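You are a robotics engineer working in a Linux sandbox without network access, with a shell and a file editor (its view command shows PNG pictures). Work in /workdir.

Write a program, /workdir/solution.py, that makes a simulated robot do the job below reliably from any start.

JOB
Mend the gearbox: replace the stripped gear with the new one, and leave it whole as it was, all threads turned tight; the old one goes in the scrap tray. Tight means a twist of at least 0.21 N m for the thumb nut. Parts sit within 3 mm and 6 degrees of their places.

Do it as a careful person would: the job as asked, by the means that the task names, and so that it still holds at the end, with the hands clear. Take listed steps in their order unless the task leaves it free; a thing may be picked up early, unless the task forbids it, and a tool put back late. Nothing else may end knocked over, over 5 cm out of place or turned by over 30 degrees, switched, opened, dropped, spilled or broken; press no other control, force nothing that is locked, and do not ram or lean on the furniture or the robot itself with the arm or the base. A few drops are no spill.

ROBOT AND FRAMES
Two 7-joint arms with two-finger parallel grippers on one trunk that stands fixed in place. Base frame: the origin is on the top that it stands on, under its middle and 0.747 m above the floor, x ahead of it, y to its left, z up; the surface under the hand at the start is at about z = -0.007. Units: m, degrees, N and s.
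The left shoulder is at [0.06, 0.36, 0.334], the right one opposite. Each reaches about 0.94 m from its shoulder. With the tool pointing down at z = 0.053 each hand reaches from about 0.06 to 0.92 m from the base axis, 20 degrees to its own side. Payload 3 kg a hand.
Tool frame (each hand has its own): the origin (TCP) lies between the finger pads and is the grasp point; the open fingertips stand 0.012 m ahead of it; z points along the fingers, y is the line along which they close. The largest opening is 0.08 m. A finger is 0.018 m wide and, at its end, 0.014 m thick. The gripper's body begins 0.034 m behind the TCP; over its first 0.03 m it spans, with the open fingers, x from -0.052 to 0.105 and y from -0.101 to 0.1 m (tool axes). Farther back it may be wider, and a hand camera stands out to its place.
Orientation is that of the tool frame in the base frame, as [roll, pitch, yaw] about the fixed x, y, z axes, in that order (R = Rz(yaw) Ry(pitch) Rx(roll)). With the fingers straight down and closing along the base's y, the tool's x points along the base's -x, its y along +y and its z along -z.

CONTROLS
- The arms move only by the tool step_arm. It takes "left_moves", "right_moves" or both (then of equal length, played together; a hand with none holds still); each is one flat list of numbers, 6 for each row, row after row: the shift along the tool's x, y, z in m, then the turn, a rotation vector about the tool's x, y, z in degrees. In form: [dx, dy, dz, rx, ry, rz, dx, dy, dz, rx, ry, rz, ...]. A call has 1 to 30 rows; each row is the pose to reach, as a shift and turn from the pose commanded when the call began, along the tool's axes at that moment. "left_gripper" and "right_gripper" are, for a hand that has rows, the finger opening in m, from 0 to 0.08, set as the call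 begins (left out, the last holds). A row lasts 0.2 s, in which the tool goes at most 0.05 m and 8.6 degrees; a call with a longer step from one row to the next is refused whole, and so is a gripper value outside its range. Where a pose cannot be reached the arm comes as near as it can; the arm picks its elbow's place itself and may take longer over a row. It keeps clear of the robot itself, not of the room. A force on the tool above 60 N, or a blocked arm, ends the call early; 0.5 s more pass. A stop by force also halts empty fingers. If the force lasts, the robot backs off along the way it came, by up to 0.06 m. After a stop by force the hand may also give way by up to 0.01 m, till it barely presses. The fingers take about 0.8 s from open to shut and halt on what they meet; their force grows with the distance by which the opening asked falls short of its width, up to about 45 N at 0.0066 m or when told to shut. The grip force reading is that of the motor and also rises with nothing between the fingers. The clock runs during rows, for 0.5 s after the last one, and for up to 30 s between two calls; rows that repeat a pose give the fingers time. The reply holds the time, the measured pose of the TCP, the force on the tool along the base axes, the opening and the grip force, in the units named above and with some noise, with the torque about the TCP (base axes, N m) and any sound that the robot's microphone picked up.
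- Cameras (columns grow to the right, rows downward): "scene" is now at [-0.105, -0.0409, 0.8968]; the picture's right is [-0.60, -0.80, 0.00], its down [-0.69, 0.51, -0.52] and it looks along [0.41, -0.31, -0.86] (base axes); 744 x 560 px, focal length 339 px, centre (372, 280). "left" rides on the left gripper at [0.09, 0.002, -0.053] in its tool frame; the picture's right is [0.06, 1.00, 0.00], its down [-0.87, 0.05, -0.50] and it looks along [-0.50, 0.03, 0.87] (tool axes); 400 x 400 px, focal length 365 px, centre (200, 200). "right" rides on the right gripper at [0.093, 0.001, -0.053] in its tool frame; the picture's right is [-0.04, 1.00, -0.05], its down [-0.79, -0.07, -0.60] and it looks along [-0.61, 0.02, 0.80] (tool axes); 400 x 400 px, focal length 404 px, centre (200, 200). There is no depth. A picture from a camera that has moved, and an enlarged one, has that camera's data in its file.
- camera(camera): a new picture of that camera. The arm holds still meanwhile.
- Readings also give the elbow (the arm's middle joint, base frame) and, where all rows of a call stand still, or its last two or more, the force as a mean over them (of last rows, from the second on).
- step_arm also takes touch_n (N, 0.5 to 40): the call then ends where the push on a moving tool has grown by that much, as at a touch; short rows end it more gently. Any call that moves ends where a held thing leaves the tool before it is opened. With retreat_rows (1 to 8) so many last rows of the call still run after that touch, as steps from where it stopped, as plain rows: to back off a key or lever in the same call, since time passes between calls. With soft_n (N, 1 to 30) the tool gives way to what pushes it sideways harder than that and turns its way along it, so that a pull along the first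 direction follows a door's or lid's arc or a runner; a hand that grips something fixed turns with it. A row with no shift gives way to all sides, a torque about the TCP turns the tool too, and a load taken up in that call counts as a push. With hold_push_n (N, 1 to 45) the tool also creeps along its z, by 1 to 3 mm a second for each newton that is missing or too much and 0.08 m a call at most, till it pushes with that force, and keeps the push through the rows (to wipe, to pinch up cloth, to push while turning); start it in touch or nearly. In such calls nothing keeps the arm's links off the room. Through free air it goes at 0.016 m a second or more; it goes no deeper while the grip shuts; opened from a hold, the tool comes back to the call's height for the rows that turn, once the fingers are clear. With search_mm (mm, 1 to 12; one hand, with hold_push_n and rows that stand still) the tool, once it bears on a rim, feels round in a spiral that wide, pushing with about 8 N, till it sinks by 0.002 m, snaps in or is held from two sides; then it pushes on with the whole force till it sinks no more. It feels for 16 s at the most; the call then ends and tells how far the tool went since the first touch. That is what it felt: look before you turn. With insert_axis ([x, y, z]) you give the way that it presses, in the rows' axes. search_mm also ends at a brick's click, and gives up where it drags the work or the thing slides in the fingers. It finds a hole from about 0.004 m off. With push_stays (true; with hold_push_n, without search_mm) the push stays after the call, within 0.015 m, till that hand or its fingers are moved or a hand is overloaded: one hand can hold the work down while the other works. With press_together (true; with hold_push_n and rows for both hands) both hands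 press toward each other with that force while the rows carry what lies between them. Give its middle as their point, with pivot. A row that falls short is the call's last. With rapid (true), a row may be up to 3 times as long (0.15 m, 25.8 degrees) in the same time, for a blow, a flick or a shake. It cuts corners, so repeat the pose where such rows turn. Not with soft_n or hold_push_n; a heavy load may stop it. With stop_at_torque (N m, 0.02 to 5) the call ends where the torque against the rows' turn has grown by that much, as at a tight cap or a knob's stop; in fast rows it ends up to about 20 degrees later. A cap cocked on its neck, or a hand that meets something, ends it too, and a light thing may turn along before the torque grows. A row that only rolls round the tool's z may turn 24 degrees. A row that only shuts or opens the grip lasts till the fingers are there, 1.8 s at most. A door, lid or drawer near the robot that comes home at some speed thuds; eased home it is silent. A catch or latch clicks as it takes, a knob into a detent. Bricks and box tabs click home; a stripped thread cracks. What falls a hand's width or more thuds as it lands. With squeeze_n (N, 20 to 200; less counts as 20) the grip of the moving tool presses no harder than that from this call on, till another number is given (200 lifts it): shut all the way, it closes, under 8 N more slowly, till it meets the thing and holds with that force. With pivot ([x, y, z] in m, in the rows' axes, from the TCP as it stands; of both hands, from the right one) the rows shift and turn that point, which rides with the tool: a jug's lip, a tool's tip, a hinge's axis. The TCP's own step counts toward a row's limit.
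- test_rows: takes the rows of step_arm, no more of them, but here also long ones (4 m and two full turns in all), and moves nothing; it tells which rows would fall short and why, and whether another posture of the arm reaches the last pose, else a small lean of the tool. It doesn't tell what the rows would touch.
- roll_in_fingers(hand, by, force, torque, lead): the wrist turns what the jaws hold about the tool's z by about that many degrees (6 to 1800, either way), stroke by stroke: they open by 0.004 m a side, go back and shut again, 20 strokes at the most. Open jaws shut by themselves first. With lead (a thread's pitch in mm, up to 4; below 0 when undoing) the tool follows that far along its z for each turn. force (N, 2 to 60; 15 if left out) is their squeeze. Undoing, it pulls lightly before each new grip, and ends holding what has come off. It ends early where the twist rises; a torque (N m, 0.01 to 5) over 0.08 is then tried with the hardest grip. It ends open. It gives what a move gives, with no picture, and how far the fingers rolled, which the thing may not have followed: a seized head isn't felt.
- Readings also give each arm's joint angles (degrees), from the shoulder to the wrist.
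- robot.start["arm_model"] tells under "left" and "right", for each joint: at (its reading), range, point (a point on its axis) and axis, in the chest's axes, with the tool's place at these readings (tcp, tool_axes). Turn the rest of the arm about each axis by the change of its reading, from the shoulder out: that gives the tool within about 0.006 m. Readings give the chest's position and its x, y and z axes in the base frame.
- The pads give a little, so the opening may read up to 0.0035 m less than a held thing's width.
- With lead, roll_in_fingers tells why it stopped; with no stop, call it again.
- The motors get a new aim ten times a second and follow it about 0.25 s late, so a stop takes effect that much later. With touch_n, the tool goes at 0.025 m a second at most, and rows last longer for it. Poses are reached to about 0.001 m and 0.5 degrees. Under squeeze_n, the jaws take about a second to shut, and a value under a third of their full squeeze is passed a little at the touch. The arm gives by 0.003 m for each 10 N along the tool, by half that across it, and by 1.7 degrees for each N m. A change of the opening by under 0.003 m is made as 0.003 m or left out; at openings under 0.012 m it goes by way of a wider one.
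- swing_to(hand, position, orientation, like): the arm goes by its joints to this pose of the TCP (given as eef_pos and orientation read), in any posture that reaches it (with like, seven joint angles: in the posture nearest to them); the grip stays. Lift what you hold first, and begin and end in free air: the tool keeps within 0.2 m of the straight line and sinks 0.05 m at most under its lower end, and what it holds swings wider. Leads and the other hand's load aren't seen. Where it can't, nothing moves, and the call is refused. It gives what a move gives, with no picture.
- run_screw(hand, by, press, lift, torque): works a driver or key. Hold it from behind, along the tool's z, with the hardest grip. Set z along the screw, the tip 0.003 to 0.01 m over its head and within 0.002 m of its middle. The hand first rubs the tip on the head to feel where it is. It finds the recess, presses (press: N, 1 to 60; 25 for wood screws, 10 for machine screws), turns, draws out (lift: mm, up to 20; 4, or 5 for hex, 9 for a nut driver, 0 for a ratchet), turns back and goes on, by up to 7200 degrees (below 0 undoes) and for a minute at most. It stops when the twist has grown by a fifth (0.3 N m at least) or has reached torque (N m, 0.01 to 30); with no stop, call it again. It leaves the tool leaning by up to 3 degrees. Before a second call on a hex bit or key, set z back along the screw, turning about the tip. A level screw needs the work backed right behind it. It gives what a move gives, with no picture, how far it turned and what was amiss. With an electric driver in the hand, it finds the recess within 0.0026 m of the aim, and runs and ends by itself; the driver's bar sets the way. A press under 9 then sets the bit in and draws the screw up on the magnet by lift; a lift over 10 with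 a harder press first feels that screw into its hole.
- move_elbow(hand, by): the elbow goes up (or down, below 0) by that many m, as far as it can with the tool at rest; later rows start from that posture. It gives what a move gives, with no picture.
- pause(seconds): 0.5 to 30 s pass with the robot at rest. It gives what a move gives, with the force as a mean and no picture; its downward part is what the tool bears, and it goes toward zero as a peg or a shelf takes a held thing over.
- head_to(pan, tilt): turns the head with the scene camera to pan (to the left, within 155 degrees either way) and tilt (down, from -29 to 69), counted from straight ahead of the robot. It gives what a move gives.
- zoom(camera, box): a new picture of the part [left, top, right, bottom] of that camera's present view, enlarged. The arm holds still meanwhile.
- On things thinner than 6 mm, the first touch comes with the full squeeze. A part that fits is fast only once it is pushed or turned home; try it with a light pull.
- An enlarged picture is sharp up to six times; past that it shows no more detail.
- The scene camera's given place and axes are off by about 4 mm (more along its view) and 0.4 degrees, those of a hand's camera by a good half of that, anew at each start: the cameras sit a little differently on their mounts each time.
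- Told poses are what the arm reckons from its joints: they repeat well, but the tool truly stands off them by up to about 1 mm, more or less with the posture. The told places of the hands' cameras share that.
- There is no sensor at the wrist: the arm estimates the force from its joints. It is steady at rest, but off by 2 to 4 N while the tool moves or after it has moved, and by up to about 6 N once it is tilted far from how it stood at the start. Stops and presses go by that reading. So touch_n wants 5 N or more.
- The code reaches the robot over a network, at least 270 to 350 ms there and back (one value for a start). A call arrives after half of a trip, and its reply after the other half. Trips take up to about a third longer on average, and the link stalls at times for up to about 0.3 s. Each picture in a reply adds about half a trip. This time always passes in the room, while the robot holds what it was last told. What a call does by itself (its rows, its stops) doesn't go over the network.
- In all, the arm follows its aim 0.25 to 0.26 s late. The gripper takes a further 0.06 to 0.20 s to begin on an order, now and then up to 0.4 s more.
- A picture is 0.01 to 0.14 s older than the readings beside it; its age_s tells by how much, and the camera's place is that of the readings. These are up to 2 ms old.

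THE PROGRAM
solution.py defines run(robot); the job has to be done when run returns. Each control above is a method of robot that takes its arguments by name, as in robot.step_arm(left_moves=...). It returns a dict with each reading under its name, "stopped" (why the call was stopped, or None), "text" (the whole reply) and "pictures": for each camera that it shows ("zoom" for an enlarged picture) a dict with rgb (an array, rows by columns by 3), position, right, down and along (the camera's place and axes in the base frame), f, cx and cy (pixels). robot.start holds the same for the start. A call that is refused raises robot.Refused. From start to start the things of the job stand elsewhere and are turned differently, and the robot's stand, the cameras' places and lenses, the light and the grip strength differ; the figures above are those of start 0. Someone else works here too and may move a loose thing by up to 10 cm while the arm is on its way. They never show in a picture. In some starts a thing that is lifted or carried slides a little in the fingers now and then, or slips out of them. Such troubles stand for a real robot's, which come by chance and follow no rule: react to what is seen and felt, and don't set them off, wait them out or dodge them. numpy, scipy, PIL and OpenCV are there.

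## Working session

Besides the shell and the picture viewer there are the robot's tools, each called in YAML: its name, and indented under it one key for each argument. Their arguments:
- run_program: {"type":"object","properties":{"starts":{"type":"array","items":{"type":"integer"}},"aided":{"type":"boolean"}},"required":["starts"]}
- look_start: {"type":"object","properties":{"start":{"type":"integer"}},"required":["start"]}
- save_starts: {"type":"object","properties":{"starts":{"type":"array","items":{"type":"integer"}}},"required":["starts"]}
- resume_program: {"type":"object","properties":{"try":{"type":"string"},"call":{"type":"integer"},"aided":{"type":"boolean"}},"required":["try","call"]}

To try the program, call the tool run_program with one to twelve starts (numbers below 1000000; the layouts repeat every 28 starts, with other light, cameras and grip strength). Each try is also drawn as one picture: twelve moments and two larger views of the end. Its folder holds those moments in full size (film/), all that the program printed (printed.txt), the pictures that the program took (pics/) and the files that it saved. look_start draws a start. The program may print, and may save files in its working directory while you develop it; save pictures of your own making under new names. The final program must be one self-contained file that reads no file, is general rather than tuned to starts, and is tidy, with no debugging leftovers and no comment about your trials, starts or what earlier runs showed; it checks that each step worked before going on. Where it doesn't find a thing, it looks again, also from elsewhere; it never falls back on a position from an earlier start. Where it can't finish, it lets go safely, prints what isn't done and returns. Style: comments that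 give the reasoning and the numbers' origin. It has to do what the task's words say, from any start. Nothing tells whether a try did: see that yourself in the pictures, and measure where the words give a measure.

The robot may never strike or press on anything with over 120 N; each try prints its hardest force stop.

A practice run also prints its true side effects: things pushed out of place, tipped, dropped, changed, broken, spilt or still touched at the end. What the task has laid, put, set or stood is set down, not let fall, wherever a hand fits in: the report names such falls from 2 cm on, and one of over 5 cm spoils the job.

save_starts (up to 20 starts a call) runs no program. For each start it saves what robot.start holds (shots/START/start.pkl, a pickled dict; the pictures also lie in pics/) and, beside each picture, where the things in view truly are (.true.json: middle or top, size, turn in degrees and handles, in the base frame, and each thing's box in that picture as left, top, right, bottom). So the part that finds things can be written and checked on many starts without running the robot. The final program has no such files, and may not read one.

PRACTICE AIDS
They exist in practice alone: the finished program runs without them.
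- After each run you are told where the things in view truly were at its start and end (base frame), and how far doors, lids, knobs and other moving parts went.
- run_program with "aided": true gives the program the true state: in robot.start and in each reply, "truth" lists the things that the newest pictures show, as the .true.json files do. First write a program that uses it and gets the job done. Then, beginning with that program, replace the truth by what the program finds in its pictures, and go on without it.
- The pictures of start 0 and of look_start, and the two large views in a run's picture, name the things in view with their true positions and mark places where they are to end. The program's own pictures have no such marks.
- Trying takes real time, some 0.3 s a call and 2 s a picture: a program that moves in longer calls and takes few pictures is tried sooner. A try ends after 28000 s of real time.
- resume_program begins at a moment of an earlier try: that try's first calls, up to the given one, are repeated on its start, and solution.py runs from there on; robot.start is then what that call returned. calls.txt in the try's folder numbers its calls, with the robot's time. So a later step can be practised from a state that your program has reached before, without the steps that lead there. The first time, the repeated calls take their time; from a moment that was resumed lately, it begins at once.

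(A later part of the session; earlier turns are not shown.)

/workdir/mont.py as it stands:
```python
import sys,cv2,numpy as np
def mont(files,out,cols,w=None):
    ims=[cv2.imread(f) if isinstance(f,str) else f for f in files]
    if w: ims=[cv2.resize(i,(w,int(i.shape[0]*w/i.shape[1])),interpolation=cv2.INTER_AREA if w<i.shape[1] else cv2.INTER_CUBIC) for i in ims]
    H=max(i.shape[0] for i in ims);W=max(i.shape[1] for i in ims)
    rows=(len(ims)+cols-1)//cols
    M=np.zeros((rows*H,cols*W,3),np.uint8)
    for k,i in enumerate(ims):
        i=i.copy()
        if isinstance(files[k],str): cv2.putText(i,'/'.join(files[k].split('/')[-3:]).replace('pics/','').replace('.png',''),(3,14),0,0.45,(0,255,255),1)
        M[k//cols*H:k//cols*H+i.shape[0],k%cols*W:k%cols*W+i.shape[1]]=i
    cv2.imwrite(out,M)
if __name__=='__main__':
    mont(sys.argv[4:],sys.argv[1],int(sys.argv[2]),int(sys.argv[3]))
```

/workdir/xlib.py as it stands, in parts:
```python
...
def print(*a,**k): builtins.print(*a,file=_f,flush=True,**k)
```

```bash
cd /workdir; ls -la --time-style=full-iso runs/0{08,09,10}*/log.txt; cat runs/008*/log.txt; for r in 09 10; do awk '{printf "%s:%s/%s/%s ", $1,$4,$13,$15}' runs/0$r*/log.txt; echo; grep -n "\['" runs/0$r*/log.txt; done
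```

```text
-rw-r--r-- 1 agent agent 2584 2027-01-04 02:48:42.938887053 +0000 runs/008_start11/log.txt
-rw-r--r-- 1 agent agent 2587 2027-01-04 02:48:49.540923871 +0000 runs/008_start19/log.txt
-rw-r--r-- 1 agent agent 2619 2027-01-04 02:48:53.026523235 +0000 runs/008_start26/log.txt
3 down t5.5 [0.4254,-0.2498,0.0896] [179.8,0.3,174.1] F[-1.4,-0.1,0.2] M[0.02,-0.11,0.27] o0.04 g0.0 
grip 174.1 M 0.19 F [-1.7, 1.0, 0.3] o 0.0267 66.7 nut -96.0 H -96.0 []
un 176.4 M 0.14 F [-3.1, 1.8, -0.1] o 0.0267 66.9 nut -94.0 H -96.0 []
un 179.6 M 0.21 F [-1.7, 0.5, -1.2] o 0.0267 67.3 nut -91.0 H -96.0 []
un -177.3 M 0.29 F [-1.4, 0.5, 0.7] o 0.0267 67.2 nut -87.0 H -96.0 []
un -174.3 M 0.31 F [0.9, 3.3, -0.5] o 0.0267 66.8 nut -85.0 H -96.0 []
un -171.2 M 0.24 F [0.3, 3.5, -0.9] o 0.0267 66.8 nut -81.0 H -96.0 []
un -167.9 M 0.23 F [-3.6, 5.2, -0.7] o 0.0267 67.3 nut -78.0 H -96.0 []
un -165.3 M 0.31 F [-2.9, 5.6, 0.0] o 0.0267 67.1 nut -75.0 H -96.0 []
un -162.0 M 0.33 F [-2.9, 6.1, 0.6] o 0.0267 66.9 nut -72.0 H -96.0 []
on -164.9 M 0.31 F [-4.2, 5.8, -0.3] o 0.0267 67.6 nut -75.0 H -96.0 []
on -167.8 M 0.27 F [-2.8, 4.9, 0.4] o 0.0267 67.4 nut -78.0 H -96.0 []
on -170.9 M 0.34 F [0.7, 3.6, 0.1] o 0.0267 66.9 nut -81.0 H -96.0 []
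on -173.9 M 0.24 F [-0.2, 1.1, 0.8] o 0.0267 67.1 nut -84.0 H -96.0 []
on -176.9 M 0.26 F [-2.2, 1.1, 1.1] o 0.0267 67.2 nut -87.0 H -96.0 []
on -179.7 M 0.34 F [-1.3, -1.2, -0.3] o 0.0267 67.3 nut -90.0 H -96.0 []
on 177.3 M 0.49 F [-1.1, -0.2, 0.5] o 0.0267 66.9 nut -93.0 H -96.0 []
on 174.4 M 0.45 F [-2.2, 1.4, 0.3] o 0.0267 67.4 nut -95.0 H -96.0 []
on 171.2 M 0.3 F [-1.9, 1.5, 0.7] o 0.0267 66.5 nut -95.0 H -96.0 []
on 168.1 M 0.35 F [-1.5, 0.7, -0.1] o 0.0265 67.0 nut -95.0 H -96.0 []
on 164.7 M 0.13 F [-0.6, 0.7, 0.5] o 0.0265 67.1 nut -95.0 H -96.0 []
on 161.6 M 0.04 F [-1.1, 1.9, -0.5] o 0.026 67.0 nut -95.0 H -96.0 []
on 158.6 M 0.1 F [-2.0, 0.4, -1.2] o 0.025 66.6 nut -90.0 H -96.0 []
on 156.4 M 0.31 F [-3.1, -0.1, -0.4] o 0.025 67.0 nut -92.0 H -96.0 []
on 153.3 M 0.39 F [-1.9, -1.5, -0.9] o 0.025 67.2 nut -94.0 H -96.0 []
on 150.5 M 0.48 F [-1.1, -0.8, -0.9] o 0.025 67.2 nut -97.0 H -96.0 []
on 147.6 M 0.44 F [-0.7, 0.1, -0.5] o 0.025 67.3 nut -100.0 H -96.0 []
on 144.7 M 0.48 F [-2.1, 0.6, -1.0] o 0.025 67.2 nut -102.0 H -96.0 []
on 141.8 M 0.48 F [-2.8, -0.4, 0.7] o 0.025 67.5 nut -105.0 H -96.0 []
on 138.9 M 0.64 F [-3.0, -1.7, 2.0] o 0.025 66.9 nut -108.0 H -96.0 []
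on 135.9 M 0.77 F [-2.7, 0.3, 0.6] o 0.025 67.1 nut -110.0 H -96.0 []
on 132.9 M 0.76 F [-2.1, 0.1, -1.0] o 0.025 66.7 nut -113.0 H -96.0 []
on 130.0 M 0.65 F [-2.1, -0.4, 0.8] o 0.025 66.8 nut -115.0 H -97.0 []
on 126.9 M 0.74 F [-1.3, -1.4, 1.6] o 0.025 67.2 nut -118.0 H -99.0 []
on 123.6 M 0.52 F [-1.1, -3.8, 0.7] o 0.025 67.0 nut -122.0 H -101.0 []
on 120.6 M 0.56 F [0.3, -2.7, 0.7] o 0.025 67.2 nut -125.0 H -104.0 []
3 down t5.4 [0.4793,-0.3228,0.0906] [179.8,0.0,178.1] F[0.6,0.3,0.1] M[-0.07,0.15,0.23] o0.0401 g0.0 
grip 178.2 M 0.3 F [0.9, -0.1, 0.2] o 0.0276 42.9 nut -62.0 H -62.0 []
un -179.0 M 0.4 F [0.0, -0.7, -0.5] o 0.0274 43.1 nut -62.0 H -62.0 []
un -175.9 M 0.35 F [0.7, 0.0, -0.2] o 0.0268 42.8 nut -62.0 H -62.0 []
un -173.5 M 0.05 F [1.3, 0.1, -0.5] o 0.0268 42.8 nut -60.0 H -62.0 []
un -170.4 M 0.1 F [0.7, -0.5, 1.0] o 0.0268 43.5 nut -58.0 H -62.0 []
un -167.3 M 0.18 F [0.6, -0.7, 0.5] o 0.0268 42.8 nut -55.0 H -62.0 []
un -164.0 M 0.09 F [0.1, -1.1, 1.2] o 0.0268 42.7 nut -51.0 H -62.0 []
un -161.0 M 0.09 F [-0.5, -0.7, 1.8] o 0.0268 42.9 nut -48.0 H -62.0 []
un -158.1 M 0.16 F [-0.8, -0.6, 1.8] o 0.0268 42.2 nut -45.0 H -62.0 []
on -160.9 M 0.19 F [-1.1, -1.1, 1.6] o 0.0268 42.8 nut -48.0 H -62.0 []
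on -163.8 M 0.15 F [-1.8, -0.5, 0.9] o 0.0268 43.2 nut -51.0 H -62.0 []
on -166.8 M 0.17 F [-1.4, 0.6, 0.7] o 0.0268 42.9 nut -54.0 H -62.0 []
on -169.7 M 0.11 F [-0.6, -0.2, 0.9] o 0.0268 42.8 nut -57.0 H -62.0 []
on -172.6 M 0.29 F [-0.1, -0.8, 2.2] o 0.0268 42.7 nut -60.0 H -62.0 []
on -175.6 M 0.48 F [-0.4, -1.1, 1.9] o 0.0268 43.1 nut -63.0 H -62.0 []
on -178.4 M 0.57 F [-0.5, -0.1, 0.4] o 0.0268 43.3 nut -65.0 H -62.0 []
on 178.7 M 0.56 F [-1.1, -1.1, 0.5] o 0.0268 43.0 nut -68.0 H -62.0 []
on 176.1 M 0.7 F [-0.5, -1.9, 1.3] o 0.0268 42.9 nut -71.0 H -62.0 []
on 173.2 M 0.66 F [-0.4, -1.5, 1.0] o 0.0268 42.4 nut -73.0 H -62.0 []
on 170.1 M 0.82 F [-0.6, -0.7, 1.2] o 0.0268 42.5 nut -76.0 H -62.0 []
on 167.2 M 0.89 F [0.1, -1.2, 1.5] o 0.0268 42.5 nut -79.0 H -62.0 []
on 164.2 M 0.76 F [-0.3, -2.0, 0.7] o 0.0272 42.8 nut -79.0 H -62.0 []
on 161.0 M 0.73 F [-0.1, -1.8, 1.5] o 0.0276 43.0 nut -80.0 H -62.0 []
on 157.9 M 0.59 F [-0.1, -1.2, 2.0] o 0.0279 43.4 nut -80.0 H -62.0 []
on 154.9 M 0.53 F [-0.6, -1.6, 2.6] o 0.0281 42.9 nut -81.0 H -62.0 []
on 151.9 M 0.4 F [-1.3, -0.7, 1.3] o 0.0283 42.9 nut -81.0 H -62.0 []
on 148.8 M 0.35 F [-0.7, 0.0, 1.6] o 0.0285 42.4 nut -81.0 H -62.0 []
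on 145.4 M 0.37 F [-0.7, -0.3, 0.7] o 0.0287 42.8 nut -82.0 H -62.0 []
on 142.7 M 0.24 F [-0.2, -1.4, 0.1] o 0.0287 42.9 nut -82.0 H -62.0 []
on 139.3 M 0.35 F [-0.7, -1.6, 0.4] o 0.0287 42.8 nut -82.0 H -62.0 []
on 136.0 M 0.27 F [-0.1, -1.3, -0.2] o 0.0285 42.6 nut -82.0 H -62.0 []
on 133.1 M 0.18 F [0.8, -0.9, -0.5] o 0.0281 42.9 nut -82.0 H -62.0 []
on 129.9 M 0.0 F [-0.3, -0.7, 0.2] o 0.0279 42.7 nut -82.0 H -62.0 []
on 126.9 M 0.04 F [0.1, -0.2, 0.5] o 0.0276 42.9 nut -82.0 H -62.0 []
on 123.8 M 0.03 F [0.9, -0.4, 0.5] o 0.027 42.6 nut -82.0 H -62.0 []
3 down t5.4 [0.4101,-0.2018,0.0832] [179.9,0.1,172.9] F[-0.8,0.4,-0.8] M[-0.11,-0.1,0.13] o0.04 g0.1 
grip 172.9 M -0.07 F [-1.3, 0.5, -0.7] o 0.0286 28.5 nut -97.0 H -97.0 []
un 175.8 M -0.13 F [-1.2, 0.6, -0.9] o 0.0285 27.7 nut -94.0 H -97.0 []
un 178.6 M 0.03 F [-1.0, 0.4, -1.4] o 0.0285 28.2 nut -92.0 H -97.0 []
un -178.2 M 0.11 F [0.3, -0.9, -2.1] o 0.0285 27.8 nut -89.0 H -97.0 []
un -175.3 M 0.05 F [0.3, 0.6, -1.4] o 0.0285 28.2 nut -86.0 H -97.0 []
un -172.0 M -0.01 F [-0.9, 1.0, -0.8] o 0.0285 28.5 nut -82.0 H -97.0 []
un -169.1 M 0.07 F [-1.1, 1.4, -0.9] o 0.0285 28.0 nut -80.0 H -97.0 []
un -166.2 M 0.11 F [-1.5, 0.3, -1.7] o 0.0285 28.7 nut -77.0 H -97.0 []
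un -163.0 M 0.16 F [-0.7, 0.3, -1.5] o 0.0285 28.5 nut -73.0 H -97.0 []
on -166.2 M 0.15 F [-0.4, 0.7, -1.5] o 0.0285 28.1 nut -77.0 H -97.0 []
on -168.9 M 0.08 F [-1.0, 1.3, -1.7] o 0.0285 27.6 nut -79.0 H -97.0 []
on -172.1 M 0.0 F [-0.8, 1.2, -0.7] o 0.0285 27.6 nut -83.0 H -97.0 []
on -175.1 M 0.2 F [-0.4, 0.1, -0.3] o 0.0285 28.4 nut -86.0 H -97.0 []
on -177.9 M 0.07 F [0.1, 0.7, -0.6] o 0.0285 28.1 nut -88.0 H -97.0 []
on 179.2 M 0.11 F [-0.8, 0.7, 0.0] o 0.0285 28.2 nut -91.0 H -97.0 []
on 176.3 M 0.31 F [0.3, 0.3, -0.4] o 0.0285 27.5 nut -94.0 H -97.0 []
on 173.4 M 0.29 F [-1.2, -0.5, -0.4] o 0.0286 28.5 nut -96.0 H -97.0 []
on 170.5 M 0.35 F [-0.9, -0.8, -0.4] o 0.0286 27.9 nut -97.0 H -97.0 []
on 167.2 M 0.3 F [-0.4, -1.1, -0.7] o 0.0285 28.3 nut -97.0 H -97.0 []
on 164.4 M 0.21 F [-0.7, -0.2, -0.5] o 0.0283 29.1 nut -97.0 H -97.0 []
on 161.2 M 0.14 F [-0.8, 0.3, -1.3] o 0.028 27.2 nut -97.0 H -97.0 []
on 158.0 M 0.18 F [-0.5, 0.8, -1.6] o 0.0275 28.1 nut -97.0 H -97.0 []
on 155.2 M 0.04 F [-0.8, 0.2, -2.2] o 0.0274 28.3 nut -97.0 H -97.0 []
on 151.9 M -0.04 F [-0.7, -0.1, -0.9] o 0.0267 28.2 nut -97.0 H -97.0 []
on 149.7 M 0.21 F [-1.2, -0.4, -0.5] o 0.0266 28.0 nut -98.0 H -97.0 []
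on 146.5 M 0.38 F [-0.5, -0.4, 0.4] o 0.0266 27.9 nut -101.0 H -98.0 []
on 143.5 M 0.42 F [0.2, -0.2, -1.1] o 0.0266 28.1 nut -104.0 H -100.0 []
on 140.2 M 0.29 F [1.3, -0.8, -0.6] o 0.0266 28.3 nut -107.0 H -102.0 []
on 137.4 M 0.38 F [-0.7, 0.3, -1.2] o 0.0266 28.5 nut -110.0 H -105.0 []
on 134.4 M 0.18 F [-1.0, 0.6, -1.2] o 0.0266 28.1 nut -113.0 H -108.0 []
on 131.1 M 0.29 F [-0.9, 2.0, -1.6] o 0.0266 28.1 nut -116.0 H -111.0 []
on 128.1 M 0.32 F [0.8, 2.6, -2.1] o 0.0266 27.9 nut -119.0 H -114.0 []
on 125.6 M 0.19 F [1.1, 3.5, -1.0] o 0.0266 27.9 nut -121.0 H -116.0 []
on 122.2 M 0.24 F [-0.3, 1.5, -1.4] o 0.0266 27.9 nut -125.0 H -119.0 []
on 119.1 M 0.33 F [-2.4, 0.6, -0.5] o 0.0266 27.8 nut -128.0 H -122.0 []

ls: cannot access 'runs/009*/log.txt': No such file or directory
ls: cannot access 'runs/010*/log.txt': No such file or directory
awk: fatal: cannot open file `runs/009*/log.txt' for reading: No such file or directory
grep: runs/009*/log.txt: No such file or directory
awk: fatal: cannot open file `runs/010*/log.txt' for reading: No such file or directory
grep: runs/010*/log.txt: No such file or directory
```

save_starts:
  starts: [28,29,30,33,35,39,42,43,46,49,53,56,58,61,63,67,70,71,74,77]

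```text
shots/28: start.pkl, pics/000_scene.true.json, pics/000_right.true.json, pics/000_left.true.json
shots/29: start.pkl, pics/000_scene.true.json, pics/000_right.true.json, pics/000_left.true.json
shots/30: start.pkl, pics/000_scene.true.json, pics/000_right.true.json, pics/000_left.true.json
shots/33: start.pkl, pics/000_scene.true.json, pics/000_right.true.json, pics/000_left.true.json
shots/35: start.pkl, pics/000_scene.true.json, pics/000_right.true.json, pics/000_left.true.json
shots/39: start.pkl, pics/000_scene.true.json, pics/000_right.true.json, pics/000_left.true.json
shots/42: start.pkl, pics/000_scene.true.json, pics/000_right.true.json, pics/000_left.true.json
shots/43: start.pkl, pics/000_scene.true.json, pics/000_right.true.json, pics/000_left.true.json
shots/46: start.pkl, pics/000_scene.true.json, pics/000_right.true.json, pics/000_left.true.json
shots/49: start.pkl, pics/000_scene.true.json, pics/000_right.true.json, pics/000_left.true.json
shots/53: start.pkl, pics/000_scene.true.json, pics/000_right.true.json, pics/000_left.true.json
shots/56: start.pkl, pics/000_scene.true.json, pics/000_right.true.json, pics/000_left.true.json
shots/58: start.pkl, pics/000_scene.true.json, pics/000_right.true.json, pics/000_left.true.json
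shots/61: start.pkl, pics/000_scene.true.json, pics/000_right.true.json, pics/000_left.true.json
shots/63: start.pkl, pics/000_scene.true.json, pics/000_right.true.json, pics/000_left.true.json
shots/67: start.pkl, pics/000_scene.true.json, pics/000_right.true.json, pics/000_left.true.json
shots/70: start.pkl, pics/000_scene.true.json, pics/000_right.true.json, pics/000_left.true.json
shots/71: start.pkl, pics/000_scene.true.json, pics/000_right.true.json, pics/000_left.true.json
shots/74: start.pkl, pics/000_scene.true.json, pics/000_right.true.json, pics/000_left.true.json
shots/77: start.pkl, pics/000_scene.true.json, pics/000_right.true.json, pics/000_left.true.json
```

```bash
cd /workdir; cat > t2.py <<'E'
import json,pickle,glob
S=sorted([int(x.split('/')[1]) for x in glob.glob('shots/*')],key=lambda s:(s%28,s))
for s in S:
    if s%28 not in (0,2,5,7,11,14,15,18,21,25): continue
    T={}
    for c in ['scene','left','right']:
        for t in json.load(open(f'shots/{s}/pics/000_{c}.true.json'))['things']:
            if 'centre' in t: T[t['name']]=t
    print(s%28,s,*[f"{n[-4:]}{T[n]['centre'][:2]}{T[n]['size'][0]} {T[n]['yaw']:.0f} {T[n]['tilt']} {T[n]['foot_top_z'][0]}|".replace(', ',',') for n in('gearbox housing','new gear','scrap tray','gearbox leaflet') if n in T])
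E
python3 t2.py; python3 mont.py v/a.png 2 744 shots/{30,58,46,53}/pics/000_scene.png
```

```text
0 0 sing[0.312,-0.27]0.2 -84 0 -0.007| gear[0.269,-0.564]0.058 178 0 -0.007| tray[0.42,-0.518]0.112 -79 0 -0.007| flet[0.612,-0.315]0.437 -82 0 -0.007|
0 28 sing[0.312,-0.27]0.2 -84 0 -0.007| gear[0.269,-0.564]0.058 178 0 -0.007| tray[0.42,-0.518]0.112 -79 0 -0.007| flet[0.612,-0.315]0.437 -82 0 -0.007|
0 56 sing[0.312,-0.27]0.2 -84 0 -0.007| gear[0.269,-0.564]0.058 178 0 -0.007| tray[0.42,-0.518]0.112 -79 0 -0.007| flet[0.612,-0.315]0.437 -82 0 -0.007|
2 2 sing[0.28,0.199]0.199 35 0 0.0| gear[0.481,0.365]0.058 -62 0 0.0| tray[0.6,0.584]0.108 57 0 0.0| flet[0.298,0.66]0.433 39 0 0.0|
2 30 sing[0.279,0.199]0.199 35 0 0.0| gear[0.481,0.365]0.058 -62 0 0.0| tray[0.6,0.584]0.108 57 0 0.0| flet[0.261,0.613]0.433 43 0 0.0|
2 58 sing[0.28,0.199]0.199 35 0 0.0| gear[0.481,0.365]0.058 -62 0 0.0| tray[0.6,0.584]0.108 57 0 0.0| flet[0.28,0.637]0.433 42 0 0.0|
5 5 sing[0.377,-0.363]0.196 -94 0 -0.007| tray[0.423,-0.655]0.114 161 0 -0.007| flet[0.647,-0.418]0.445 -84 0 -0.007|
5 33 sing[0.377,-0.363]0.196 -94 0 -0.007| tray[0.423,-0.655]0.114 161 0 -0.007| flet[0.647,-0.418]0.445 -84 0 -0.007|
5 61 sing[0.377,-0.363]0.196 -94 0 -0.007| tray[0.423,-0.655]0.114 161 0 -0.007| flet[0.647,-0.418]0.445 -84 0 -0.007|
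7 7 sing[0.265,-0.357]0.189 -155 0 -0.003| gear[0.342,-0.505]0.055 144 0 -0.003| flet[0.583,-0.268]0.394 -89 0 -0.003|
7 35 sing[0.265,-0.357]0.189 -155 0 -0.003| gear[0.342,-0.505]0.055 144 0 -0.003| flet[0.583,-0.268]0.394 -89 0 -0.003|
7 63 sing[0.265,-0.357]0.189 -155 0 -0.003| gear[0.342,-0.505]0.055 144 0 -0.003| flet[0.583,-0.268]0.394 -89 0 -0.003|
11 11 sing[0.418,-0.32]0.177 -96 0 -0.001| gear[0.422,-0.649]0.051 94 0 -0.001| tray[0.315,-0.654]0.11 16 0 -0.001| flet[0.644,-0.461]0.425 -84 0 -0.001|
11 39 sing[0.418,-0.32]0.177 -96 0 -0.001| gear[0.422,-0.649]0.051 94 0 -0.001| tray[0.315,-0.654]0.11 16 0 -0.001| flet[0.644,-0.461]0.425 -84 0 -0.001|
11 67 sing[0.418,-0.32]0.177 -96 0 -0.001| gear[0.422,-0.649]0.051 94 0 -0.001| tray[0.315,-0.654]0.11 16 0 -0.001| flet[0.644,-0.462]0.425 -84 0 -0.001|
14 14 sing[0.222,-0.203]0.205 -49 0 -0.006| gear[0.264,-0.435]0.059 43 0 -0.006| flet[0.534,-0.405]0.436 -96 0 -0.006|
14 42 sing[0.222,-0.203]0.205 -49 0 -0.006| gear[0.264,-0.435]0.059 43 0 -0.006| tray[0.196,-0.599]0.105 -119 0 -0.006| flet[0.534,-0.405]0.436 -96 0 -0.006|
14 70 sing[0.222,-0.203]0.205 -49 0 -0.006| flet[0.534,-0.405]0.436 -96 0 -0.006|
15 15 sing[0.397,-0.326]0.189 -35 0 -0.008| tray[0.433,-0.656]0.103 138 0 -0.008| flet[0.65,-0.552]0.437 -87 0 -0.008|
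15 43 sing[0.397,-0.326]0.189 -35 0 -0.008| gear[0.34,-0.707]0.055 70 0 -0.008| tray[0.433,-0.656]0.103 138 0 -0.008| flet[0.65,-0.552]0.437 -87 0 -0.008|
15 71 sing[0.398,-0.326]0.189 -35 0 -0.008| gear[0.341,-0.707]0.055 70 0 -0.008| tray[0.433,-0.656]0.103 138 0 -0.008| flet[0.65,-0.551]0.437 -87 0 -0.008|
18 18 sing[0.115,-0.175]0.181 -111 0 -0.002| gear[0.401,-0.213]0.053 -18 0 -0.002| tray[0.374,-0.423]0.111 156 0 -0.002| flet[0.582,-0.156]0.413 -98 0 -0.002|
18 46 sing[0.115,-0.175]0.181 -111 0 -0.002| gear[0.401,-0.213]0.053 -18 0 -0.002| tray[0.374,-0.423]0.111 156 0 -0.002| flet[0.582,-0.156]0.413 -98 0 -0.002|
18 74 sing[0.115,-0.175]0.181 -111 0 -0.002| gear[0.401,-0.213]0.053 -18 0 -0.002| tray[0.374,-0.423]0.111 156 0 -0.002| flet[0.582,-0.156]0.413 -98 0 -0.002|
21 21 sing[0.358,-0.312]0.179 -99 0 -0.004| tray[0.282,-0.678]0.102 -75 0 -0.004| flet[0.548,-0.526]0.425 -94 0 -0.004|
21 49 sing[0.358,-0.312]0.179 -99 0 -0.004| tray[0.282,-0.678]0.102 -75 0 -0.004| flet[0.548,-0.526]0.425 -94 0 -0.004|
21 77 sing[0.358,-0.312]0.179 -99 0 -0.004| tray[0.282,-0.678]0.102 -75 0 -0.004| flet[0.548,-0.526]0.425 -94 0 -0.004|
25 25 sing[0.219,-0.322]0.185 -80 0 -0.001| tray[0.237,-0.685]0.107 -111 0 -0.001|
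25 53 sing[0.219,-0.322]0.185 -80 0 -0.001| gear[0.296,-0.515]0.054 -20 0 -0.001| tray[0.237,-0.685]0.107 -111 0 -0.001|
```

View /workdir/v/a.png

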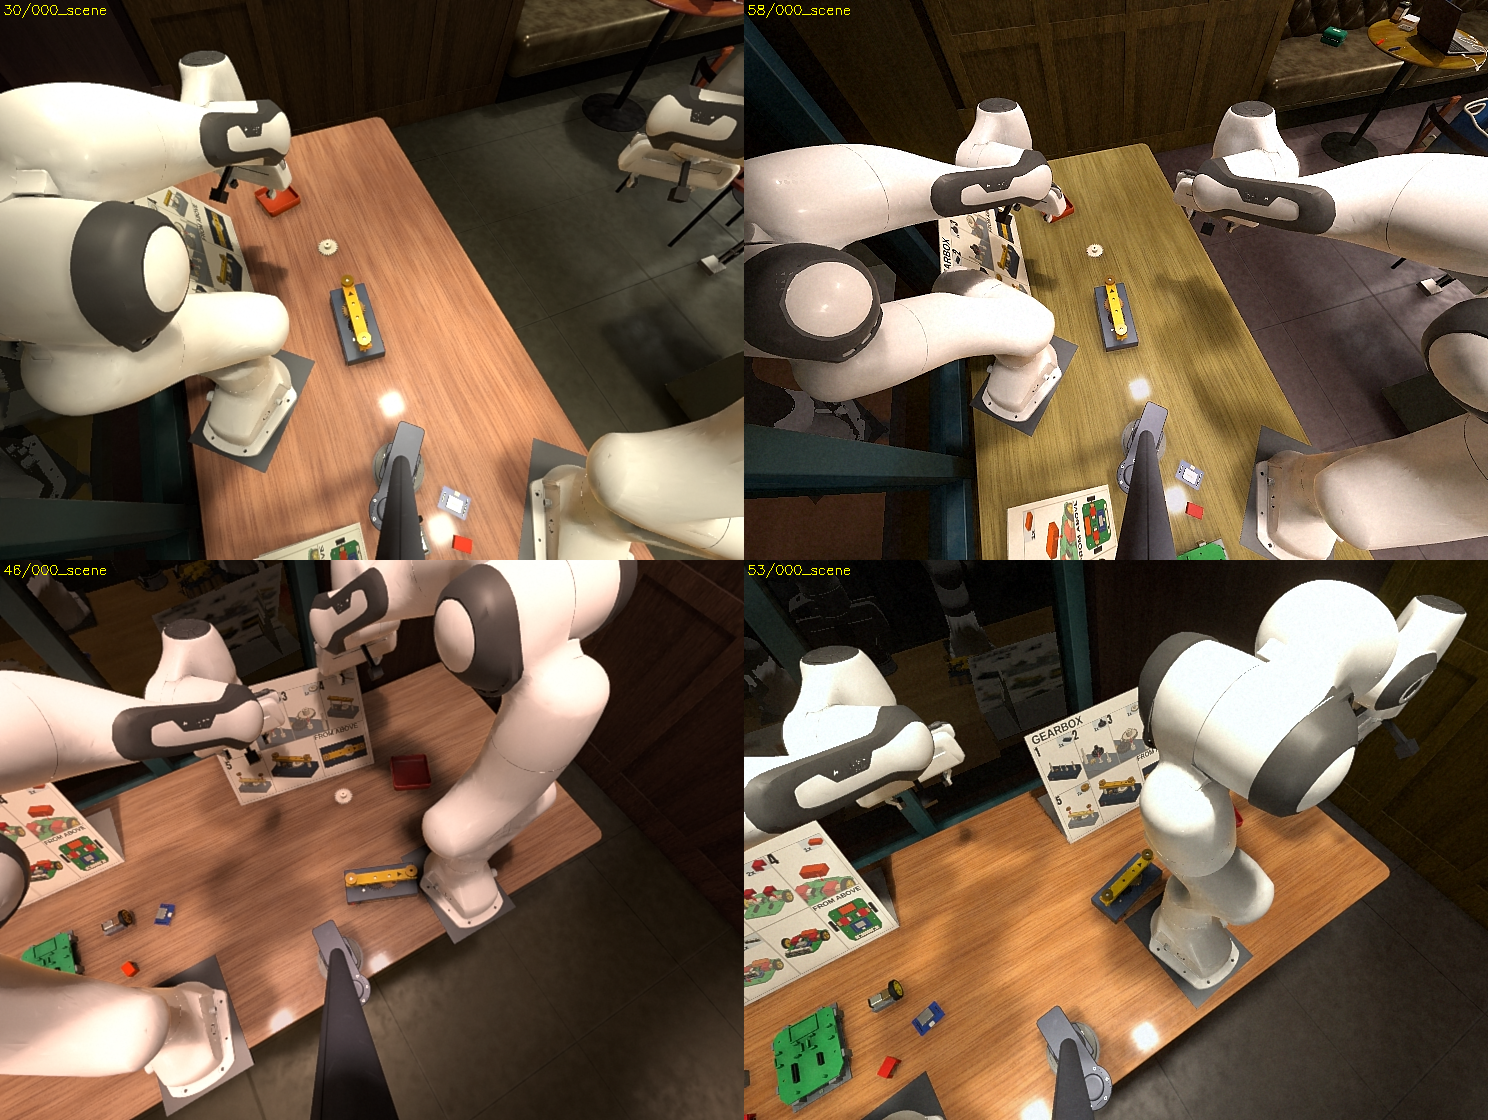

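```bash
mkdir -p /workdir/src; cd /workdir; cat > src/motion.py <<'E'
# ---------------------------------------------------------------- the arms

UP = np.array([0.0, 0.0, 1.0])


class Trouble(Exception):
    """A step could not be done."""


def wrap(angle, period=360.0):
    return (angle + period / 2) % period - period / 2


def unit(angle):
    return np.array([np.cos(np.radians(angle)), np.sin(np.radians(angle))])


def bearing(v):
    return np.degrees(np.arctan2(v[1], v[0]))


def turn(axis, angle):
    return Rotation.from_euler(axis, angle, degrees=True).as_matrix()


def at(xy, z):
    return np.array([xy[0], xy[1], z])


class Arm:
    """One arm, worked like a crane: all links stay in the upright plane through its
    shoulder. A stance is then (place of the TCP, roll, lean): roll is the last joint's
    angle, anticlockwise from above and 0 with the camera toward the shoulder; lean tips
    the fingers away from the shoulder."""

    def __init__(self, robot, side, readings):
        self.robot, self.side, self.readings = robot, side, readings
        model = robot.start["arm_model"][side]
        joints = np.array(model["point"])
        self.shoulder = joints[0] + robot.start["chest position"]
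        self.upper = np.linalg.norm(joints[3] - joints[1])
        self.fore = np.linalg.norm(joints[4] - joints[3])
        wrist = np.array(model["tcp"]) - joints[5]
        self.hand_length = abs(wrist @ model["axis"][6])
        self.wrist_offset = np.sqrt(wrist @ wrist - self.hand_length ** 2)
        sense = -np.sign(np.dot(model["axis"][6], model["tool_axes"][2]))
        low, high = sorted(sense * np.array(model["range"][6]))
        self.rolls = (low + 20, high - 20)  # the arm's own choice of elbow uses up some
        self.aim_p, self.aim_R = self.p, self.R

    def reading(self, name):
        return np.array(self.readings[f"{self.side}_{name}"])

    @property
    def p(self):
        return self.reading("eef_pos")

    @property
    def R(self):
        return turn("xyz", self.reading("orientation"))

    @property
    def opening(self):
        return float(self.reading("opening"))

    def azimuth(self, p):
        return bearing(p[:2] - self.shoulder[:2])

    def radius(self, p):
        return np.linalg.norm(p[:2] - self.shoulder[:2])

    def axes(self, p, roll, lean=0.0):
        return turn("ZYZY", [self.azimuth(p), -lean, roll, 180])

    def roll_for(self, p, heading):
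        """The roll that points the tool's x along this heading."""
        middle = np.mean(self.rolls)
        return middle + wrap(heading - 180 - self.azimuth(p) - middle)

    def heading(self, p, roll):
        return wrap(self.azimuth(p) + 180 + roll)

    def stance(self):
        R = turn("z", -self.azimuth(self.aim_p)) @ self.aim_R
        lean = np.degrees(np.arctan2(R[0, 2], -R[2, 2]))
        x = turn("y", lean) @ R[:, 0]
        return self.aim_p.copy(), self.roll_for(self.aim_p, bearing(x) + self.azimuth(self.aim_p)), lean

    def play(self, poses, grip=None, **options):
        """Runs through these base-frame poses, a row each; tells why it stopped, if it did."""
        while poses:
            rows = []
            for p, R in poses[:30]:
                spin = Rotation.from_matrix(self.aim_R.T @ R).as_rotvec(degrees=True)
                if rows and np.linalg.norm(spin - rows[-1][3:]) > 90:
                    break  # rotation vectors jump at half a turn
                rows.append(np.r_[self.aim_R.T @ (p - self.aim_p), spin])
            order = {f"{self.side}_moves": np.round(np.ravel(rows), 6).tolist()}
            if grip is not None:
                order[f"{self.side}_gripper"] = float(min(grip, 0.08))
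            reply = self.robot.step_arm(**order, **options)
            self.readings.update(reply)
            if reply["stopped"] or "hold_push_n" in options or "soft_n" in options:
                self.aim_p, self.aim_R = self.p, self.R
                if reply["stopped"]:
                    return reply["stopped"]
            else:
                self.aim_p, self.aim_R = poses[len(rows) - 1]
            poses, grip = poses[len(rows):], None
        return None

    def resync(self, share=0.5):
        """Rows count from the commanded pose, which isn't told. In free air the measured
        pose scatters about it, so my reckoning of it is drawn part way there."""
        self.aim_p = self.aim_p + share * (self.p - self.aim_p)
        off = Rotation.from_matrix(self.aim_R.T @ self.R).as_rotvec()
        self.aim_R = self.aim_R @ Rotation.from_rotvec(share * off).as_matrix()

    def line(self, p, R=None, step=0.03, grip=None, **options):
        """A straight move at `step` metres a row."""
        R = self.aim_R if R is None else R
        spin = Rotation.from_matrix(self.aim_R.T @ R).as_rotvec()
        n = int(max(np.linalg.norm(p - self.aim_p) / step, np.degrees(np.linalg.norm(spin)) / 8)) + 1
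        return self.play([(self.aim_p + (p - self.aim_p) * s, self.aim_R @ Rotation.from_rotvec(spin * s).as_matrix())
                          for s in np.arange(1, n + 1) / n], grip, **options)

    def jaws(self, opening, **options):
        self.play([(self.aim_p, self.aim_R)], opening, **options)

    def spin(self, angle, step=22.5, grip=None, z=None, **options):
        """Works the jaws, then goes to height z, then rolls anticlockwise by angle."""
        poses = [] if grip is None else [(self.aim_p, self.aim_R)]
        p = self.aim_p
        if z is not None:
            p = at(p, z)
            poses.append((p, self.aim_R))
        angle = np.clip(angle, -179.99, 179.99) if abs(abs(angle) - 180) < 0.01 else angle
        n = int(np.ceil(abs(angle) / step))
        poses += [(p, self.aim_R @ turn("z", -angle * i / n)) for i in range(1, n + 1)]
        return self.play(poses, grip, **options)

    def arc(self, start, end, step=0.04):
        """Stances from one to another, swinging round the shoulder."""
        a, b = [np.array([self.azimuth(p), self.radius(p), p[2], roll, lean]) for p, roll, lean in (start, end)]
        d = b - a
        way = np.linalg.norm([np.radians(d[0]) * max(a[1], b[1]), d[1], d[2]])
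        spin = abs(d[0] + d[3]) if max(abs(a[4]), abs(b[4])) < 1 else abs(d[0]) + abs(d[3])
        n = int(max(way / step, np.hypot(spin, d[4]) / 7.5, abs(d[3]) / 15)) + 1
        stances = []
        for azimuth, radius, z, roll, lean in a + np.outer(np.arange(1, n + 1) / n, d):
            stances.append((at(self.shoulder[:2] + radius * unit(azimuth), z), roll, lean))
        return stances

    def follow(self, stances, grip=None):
        stopped = self.play([(p, self.axes(p, roll, lean)) for p, roll, lean in stances], grip)
        short = np.linalg.norm(self.p - stances[-1][0]) > 0.005
        self.resync(1.0 if short else 0.5)
        if stopped or short:
            raise Trouble(f"the {self.side} arm did not get to its place ({stopped})")
E
cat > src/dev.py <<'E'
import builtins, pickle, time as _time
_f = open('log.txt', 'w')
_shots = open('shots.pkl', 'wb')
_state = {'n': 0, 'truth': [], 't': 0}
def _fmt(x):
    if isinstance(x, (float, np.floating)): return '%.4f' % x if abs(x) < 2 else '%.1f' % x
    if isinstance(x, (np.ndarray, list, tuple)) and np.ndim(np.array(x, dtype=object)) > 0: return '[' + ','.join(_fmt(v) for v in x) + ']'
    return str(x)
def log(*a): builtins.print(_state['n'], 't%.0f' % _state['t'], *[_fmt(x) for x in a], file=_f, flush=True)
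def T(name, near=None):
    c = [t for t in _state['truth'] if name in t['name'] and 'centre' in t]
    if not c: return None
    return c[0] if near is None else min(c, key=lambda t: np.linalg.norm(np.array(t['centre'][:len(near)]) - near))
def TS(name, near=None):
    t = T(name, near)
    return 'T(none)' if t is None else ('T(%s %s y%s t%s)' % (name, t['centre'], t.get('yaw'), t.get('tilt'))).replace(', ', ',')
class Spy:
    def __init__(s, r):
        s._r = r; s.start = r.start; s.Refused = r.Refused; s._last = dict(r.start); _state['truth'] = r.start.get('truth', [])
        s._c = open('trace.txt', 'w')
    def __getattr__(s, name):
        def call(**k):
            try:
                r = getattr(s._r, name)(**k)
            except s.Refused as e:
                log('REFUSED', name, str(e)[:200]); raise
            _state['n'] += 1; _state['t'] = r.get('t', _state['t'])
            if 'truth' in r:
                names = {t['name'] for t in r['truth']}
                _state['truth'] = r['truth'] + [t for t in _state['truth'] if t['name'] not in names]
            s._last.update(r)
            h = 'left' if 'left_moves' in k else 'right'
            brief = {a: (b if 'moves' not in a else (len(b) // 6, [round(x, 4) for x in b[-6:]])) for a, b in k.items()}
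            extra = [l for l in r['text'].split('\n') if not l.startswith(('t:', 'left', 'right', 'chest', 'head', 'taken'))]
            builtins.print(_state['n'], _state['t'], name, str(brief).replace(' ', ''), *[str(r.get(h + x, '')).replace(' ', '') for x in ('_eef_pos', '_orientation', '_ft_force', '_ft_torque', '_opening', '_grasp_force', '_joint angles')], extra, file=s._c, flush=True)
            for c, p in r.get('pictures', {}).items():
                cam = k.get('camera', c)
                pickle.dump(dict(n=_state['n'], tag=_state.get('tag'), cam=cam, pic=p, truth=_state['truth'], p=s._last.get(cam + '_eef_pos'), o=s._last.get(cam + '_orientation'), opening=s._last.get(cam + '_opening'), readings={a: b for a, b in s._last.items() if a.startswith(('left_', 'right_'))}), _shots); _shots.flush()
            return r
        return call
E
cat > e5.py <<'E'
def run(robot):
    robot=Spy(robot); rd=dict(robot.start)
    A=Arm(robot,'right',rd); L=Arm(robot,'left',rd)
    log(A.rolls,L.rolls,A.upper,A.fore,A.hand_length,A.wrist_offset)
    def travel(a,p,roll,lean=0,over=0,grip=None):
        s=a.stance(); z=max(over,s[0][2],p[2])
        w=[s,(at(s[0],z),s[1],s[2]),(at(p,z),roll,lean),(p,roll,lean)]
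        a.follow([x for i in range(3) for x in a.arc(w[i],w[i+1])],grip)
    def pic(tag,cam='right'): _state['tag']=tag; robot.camera(camera=cam)
    travel(L,at(L.shoulder[:2]+0.42*unit(50),0.45),0); travel(A,at(A.shoulder[:2]+0.42*unit(-10),0.45),0)
    robot.head_to(pan=0,tilt=62); pic('survey','scene')
    travel(A,at(A.shoulder[:2]+0.5*unit(-40),0.45),0,-33); pic('survey')
    H=T('housing'); k=H['size'][0]/0.19; z0=H['foot_top_z'][0]
    N=[t for t in _state['truth'] if t['name']=='thumb nut']
    u=unit(H['yaw']); N.sort(key=lambda t:np.dot(t['centre'][:2],u))
    S=[np.array(t['centre'][:2]) for t in N]; yaw=bearing(S[1]-S[0]); u=unit(yaw); c=(S[0]+S[1]+H['centre'][:2])/3
    log('k',k,'z0',z0,yaw)
    def views(tag,rolls,h=0.15):
        for roll in rolls:
            hd=A.heading(c,roll); p=at(c+0.04*unit(hd),z0+0.07+h)
            travel(A,p,roll); pic(tag)
    views('cal',[-90,0,90,180])
    D=0.03*k
    spots=[np.array([0.30,-0.06]),np.array([0.40,-0.06]),np.array([0.35,-0.14])] if c[1]<0 else [np.array([0.42,-0.30]),np.array([0.50,-0.30]),np.array([0.45,-0.42])]
    def pull_log(tag,name,near=None): log(tag,A.p,'F',A.reading('ft_force'),'Mz',A.reading('ft_torque')[2],'o',A.opening,float(A.reading('grasp_force')),TS(name,near),TS('housing'))
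    def setdown(xy,z,heading,opening,name):
        p=at(xy,z+0.012); travel(A,p,A.roll_for(p,heading),over=z0+0.135)
        s=A.line(at(xy,z-0.004),step=0.002,touch_n=5); log('set',bool(s),A.p[2]-z)
        A.jaws(opening); A.line(at(xy,z+0.07)); A.resync(); pic('placed '+name); pull_log('placed',name,xy)
    heads=[]
    for i in (0,1):
        zb=N[i]['foot_top_z'][0]; zt=z0+0.08*k; zoff=zt+0.0095*k
        p=at(S[i],zb+0.0165)
        r0=A.roll_for(p,yaw+22.5); r0=-50+wrap(r0+50,45)
        travel(A,p+0.06*UP,r0,over=z0+0.135,grip=D+0.014); pic('nut'); A.line(p,step=0.015); A.resync()
        n=int(np.ceil((zoff-zb)/(0.000625*k)))+2; ws=[]
        for j in range(n):
            z=min(zb+(j+0.8)*0.000625*k,zoff)+0.0165
            if j==0: A.spin(30,6,0,z-0.003,squeeze_n=200); ws.append(A.opening); pull_log('break','nut',S[i]); A.spin(150,z=z)
            else: A.spin(180,grip=0,z=z); ws.append(A.opening)
            if j>n-6: log(j,TS('nut',S[i]))
            if j==n-1: break
            extra=0
            if j<2: extra=15
            if j==2: extra=wrap(np.degrees(np.angle(np.sum(np.array(ws)*np.exp(1j*np.radians([0,120,240])))))/8+22.5-15,45)-15
            A.spin(-180+extra,grip=D+0.008)
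        log('widths',ws)
        pic('held nut'); A.line(A.aim_p+0.006*UP,step=0.002); pull_log('lift','nut',S[i]); A.line(A.aim_p+0.02*UP); A.resync(); pic('held nut')
        setdown(spots[i],z0+0.0165,180,D+0.014,'nut')
    views('nonuts',[0,90])
    # bridge
    zb=z0+0.068*k; p=at(c,zb+0.0135); hb=min([yaw,yaw+180],key=lambda h:abs(A.roll_for(p,h)-45))
    travel(A,p+0.05*UP,A.roll_for(p,hb),grip=0.045); A.line(p,step=0.015); A.resync(); A.jaws(0); pull_log('bridge grip','bridge'); pic('held bridge'); pb,Rb=A.p,A.R
    for j in range(5): A.line(A.aim_p+0.006*UP,step=0.002); pull_log('up','bridge')
    A.line(A.aim_p+0.02*UP); pic('held bridge')
    setdown(spots[2],z0+0.0135,180,0.04,'bridge')
    views('open',[0,90,180],0.11)
    # old gear
    g=c+0.0215*k*u; zg=z0+0.0458*k; hg=0.0095*k+0.012; p=at(g,zg+hg)
    travel(A,p+0.06*UP,A.roll_for(p,hb),grip=0.036); pic('old gear'); A.line(p,step=0.015); A.resync(); pull_log('at gear','stripped'); A.jaws(0); pull_log('gear grip','stripped'); pic('held old')
    for j in range(5): A.line(A.aim_p+0.007*UP,step=0.002); pull_log('up','stripped'); log(TS('step'))
    A.line(at(g,z0+0.135)); pic('held old')
    tr=T('scrap'); setdown(tr['centre'][:2],z0+0.004+hg,A.heading(np.array(tr['centre']),45),0.034,'stripped')
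    views('nogear',[0,90,180],0.11)
    ng=np.array(T('new gear')['centre'][:2]); p=at(ng,z0+hg)
    travel(A,p+0.06*UP,45,over=z0+0.135,grip=0.036); pic('new gear'); ng=np.array(T('new gear')['centre'][:2]); p=at(ng,z0+hg); A.line(p+0.05*UP)
    A.line(p,step=0.015); A.resync(); A.jaws(0); pull_log('new grip','new gear'); pic('held new')
    p=at(g,z0+0.08*k+hg+0.003); travel(A,p,A.roll_for(p,hb),over=z0+0.135); pic('held new')
    def insert(xy,z,name):
        for j in range(4):
            s=A.line(at(A.aim_p,z-0.003),step=0.002,touch_n=6); pull_log('ins %s %.1f'%(bool(s),1000*(A.p[2]-z)),name,xy)
            if A.p[2]-z<0.0018: break
            if name=='new gear' and A.p[2]-z<0.013:
                p,R=A.aim_p-0.002*UP,A.aim_R
                A.play([(p,R@turn('z',a)) for a in (0,3,6,9,6,3,0,-3,-6,-9,-6,-3,0)]); pull_log('wiggle',name); log(TS('step'))
            else:
                A.play([(A.aim_p,A.aim_R)]*2,hold_push_n=8,search_mm=4); pull_log('search',name,xy); log(rd['text'].split('\n')[-1])
    insert(g,zg+hg,'new gear'); A.jaws(0.034); A.line(A.aim_p+0.07*UP); A.resync(); log(TS('new gear'),TS('step'))
    views('newin',[0],0.11)
    # bridge back
    B=T('bridge'); p=at(B['centre'],z0+0.0135); hd=180+wrap(B['yaw']-180,180)
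    travel(A,p+0.13*UP,A.roll_for(p,hd),grip=0.045); pic('bridge'); B=T('bridge'); p=at(B['centre'],z0+0.0135); hd=180+wrap(B['yaw']-180,180); travel(A,p+0.05*UP,A.roll_for(p,hd))
    A.line(p,step=0.015); A.resync(); A.jaws(0); pull_log('bridge grip','bridge')
    p=at(c,z0+0.094*k+0.0135+0.004); travel(A,p,A.roll_for(p,hb),over=z0+0.135); pic('held bridge')
    insert(c,zb+0.0135,'bridge'); A.jaws(0.04); A.line(A.aim_p+0.05*UP); A.resync(); log(TS('bridge'))
    for i in (0,1):
        p=at(spots[i],z0+0.0165); travel(A,p+0.06*UP,A.roll_for(p,180),over=z0+0.135,grip=D+0.014); pic('loose nut')
        p=at(T('nut',spots[i])['centre'],z0+0.0165); A.line(p+0.05*UP); A.line(p,step=0.015); A.resync(); A.jaws(0); pull_log('nut grip','nut',p)
        p=at(S[i],zoff+0.0165); travel(A,p+0.009*UP,135,over=z0+0.135); pic('held nut')
        insert(S[i],p[2],'nut')
        z=A.p[2]
        for j in range(13):
            A.spin(-180,grip=0,z=z-0.001-(j+0.5)*0.000625*k); 
            if j in(0,1,2,12): pull_log('on','nut',S[i])
            A.spin(180,grip=D+0.008,z=z-(j+1)*0.000625*k)
        zs=zt+0.0165; R0=A.aim_R; tot=13*180
        for j in range(12):
            r1=A.stance()[1]
            s=A.spin(-45-r1,6,0,zs-0.0035,stop_at_torque=0.3); tot+=r1-A.stance()[1]; pull_log('slow %s %d'%(bool(s),tot),'nut',S[i])
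            if s:
                for q in range(4):
                    m=A.reading('ft_torque')[2]; A.jaws(D+0.008); log('twist',m-A.reading('ft_torque')[2],TS('nut',S[i]),TS('housing'))
                    A.spin(0,z=zs); A.spin(-4,2,0,zs-0.0035); pull_log('more','nut',S[i])
                m=A.reading('ft_torque')[2]; A.jaws(D+0.008); tw=m-A.reading('ft_torque')[2]; log('twist',tw)
                if tw>0.2: break
            A.spin(45*round((135-A.stance()[1])/45),grip=D+0.008,z=zs)
        A.line(A.aim_p+0.05*UP); A.resync()
    views('end',[0])
E
cat > hdr.py <<'E'
import cv2
import numpy as np
from scipy import ndimage
from scipy.spatial.transform import Rotation
E
cat hdr.py src/motion.py src/dev.py e5.py > solution.py
```

```text
(no output)
```

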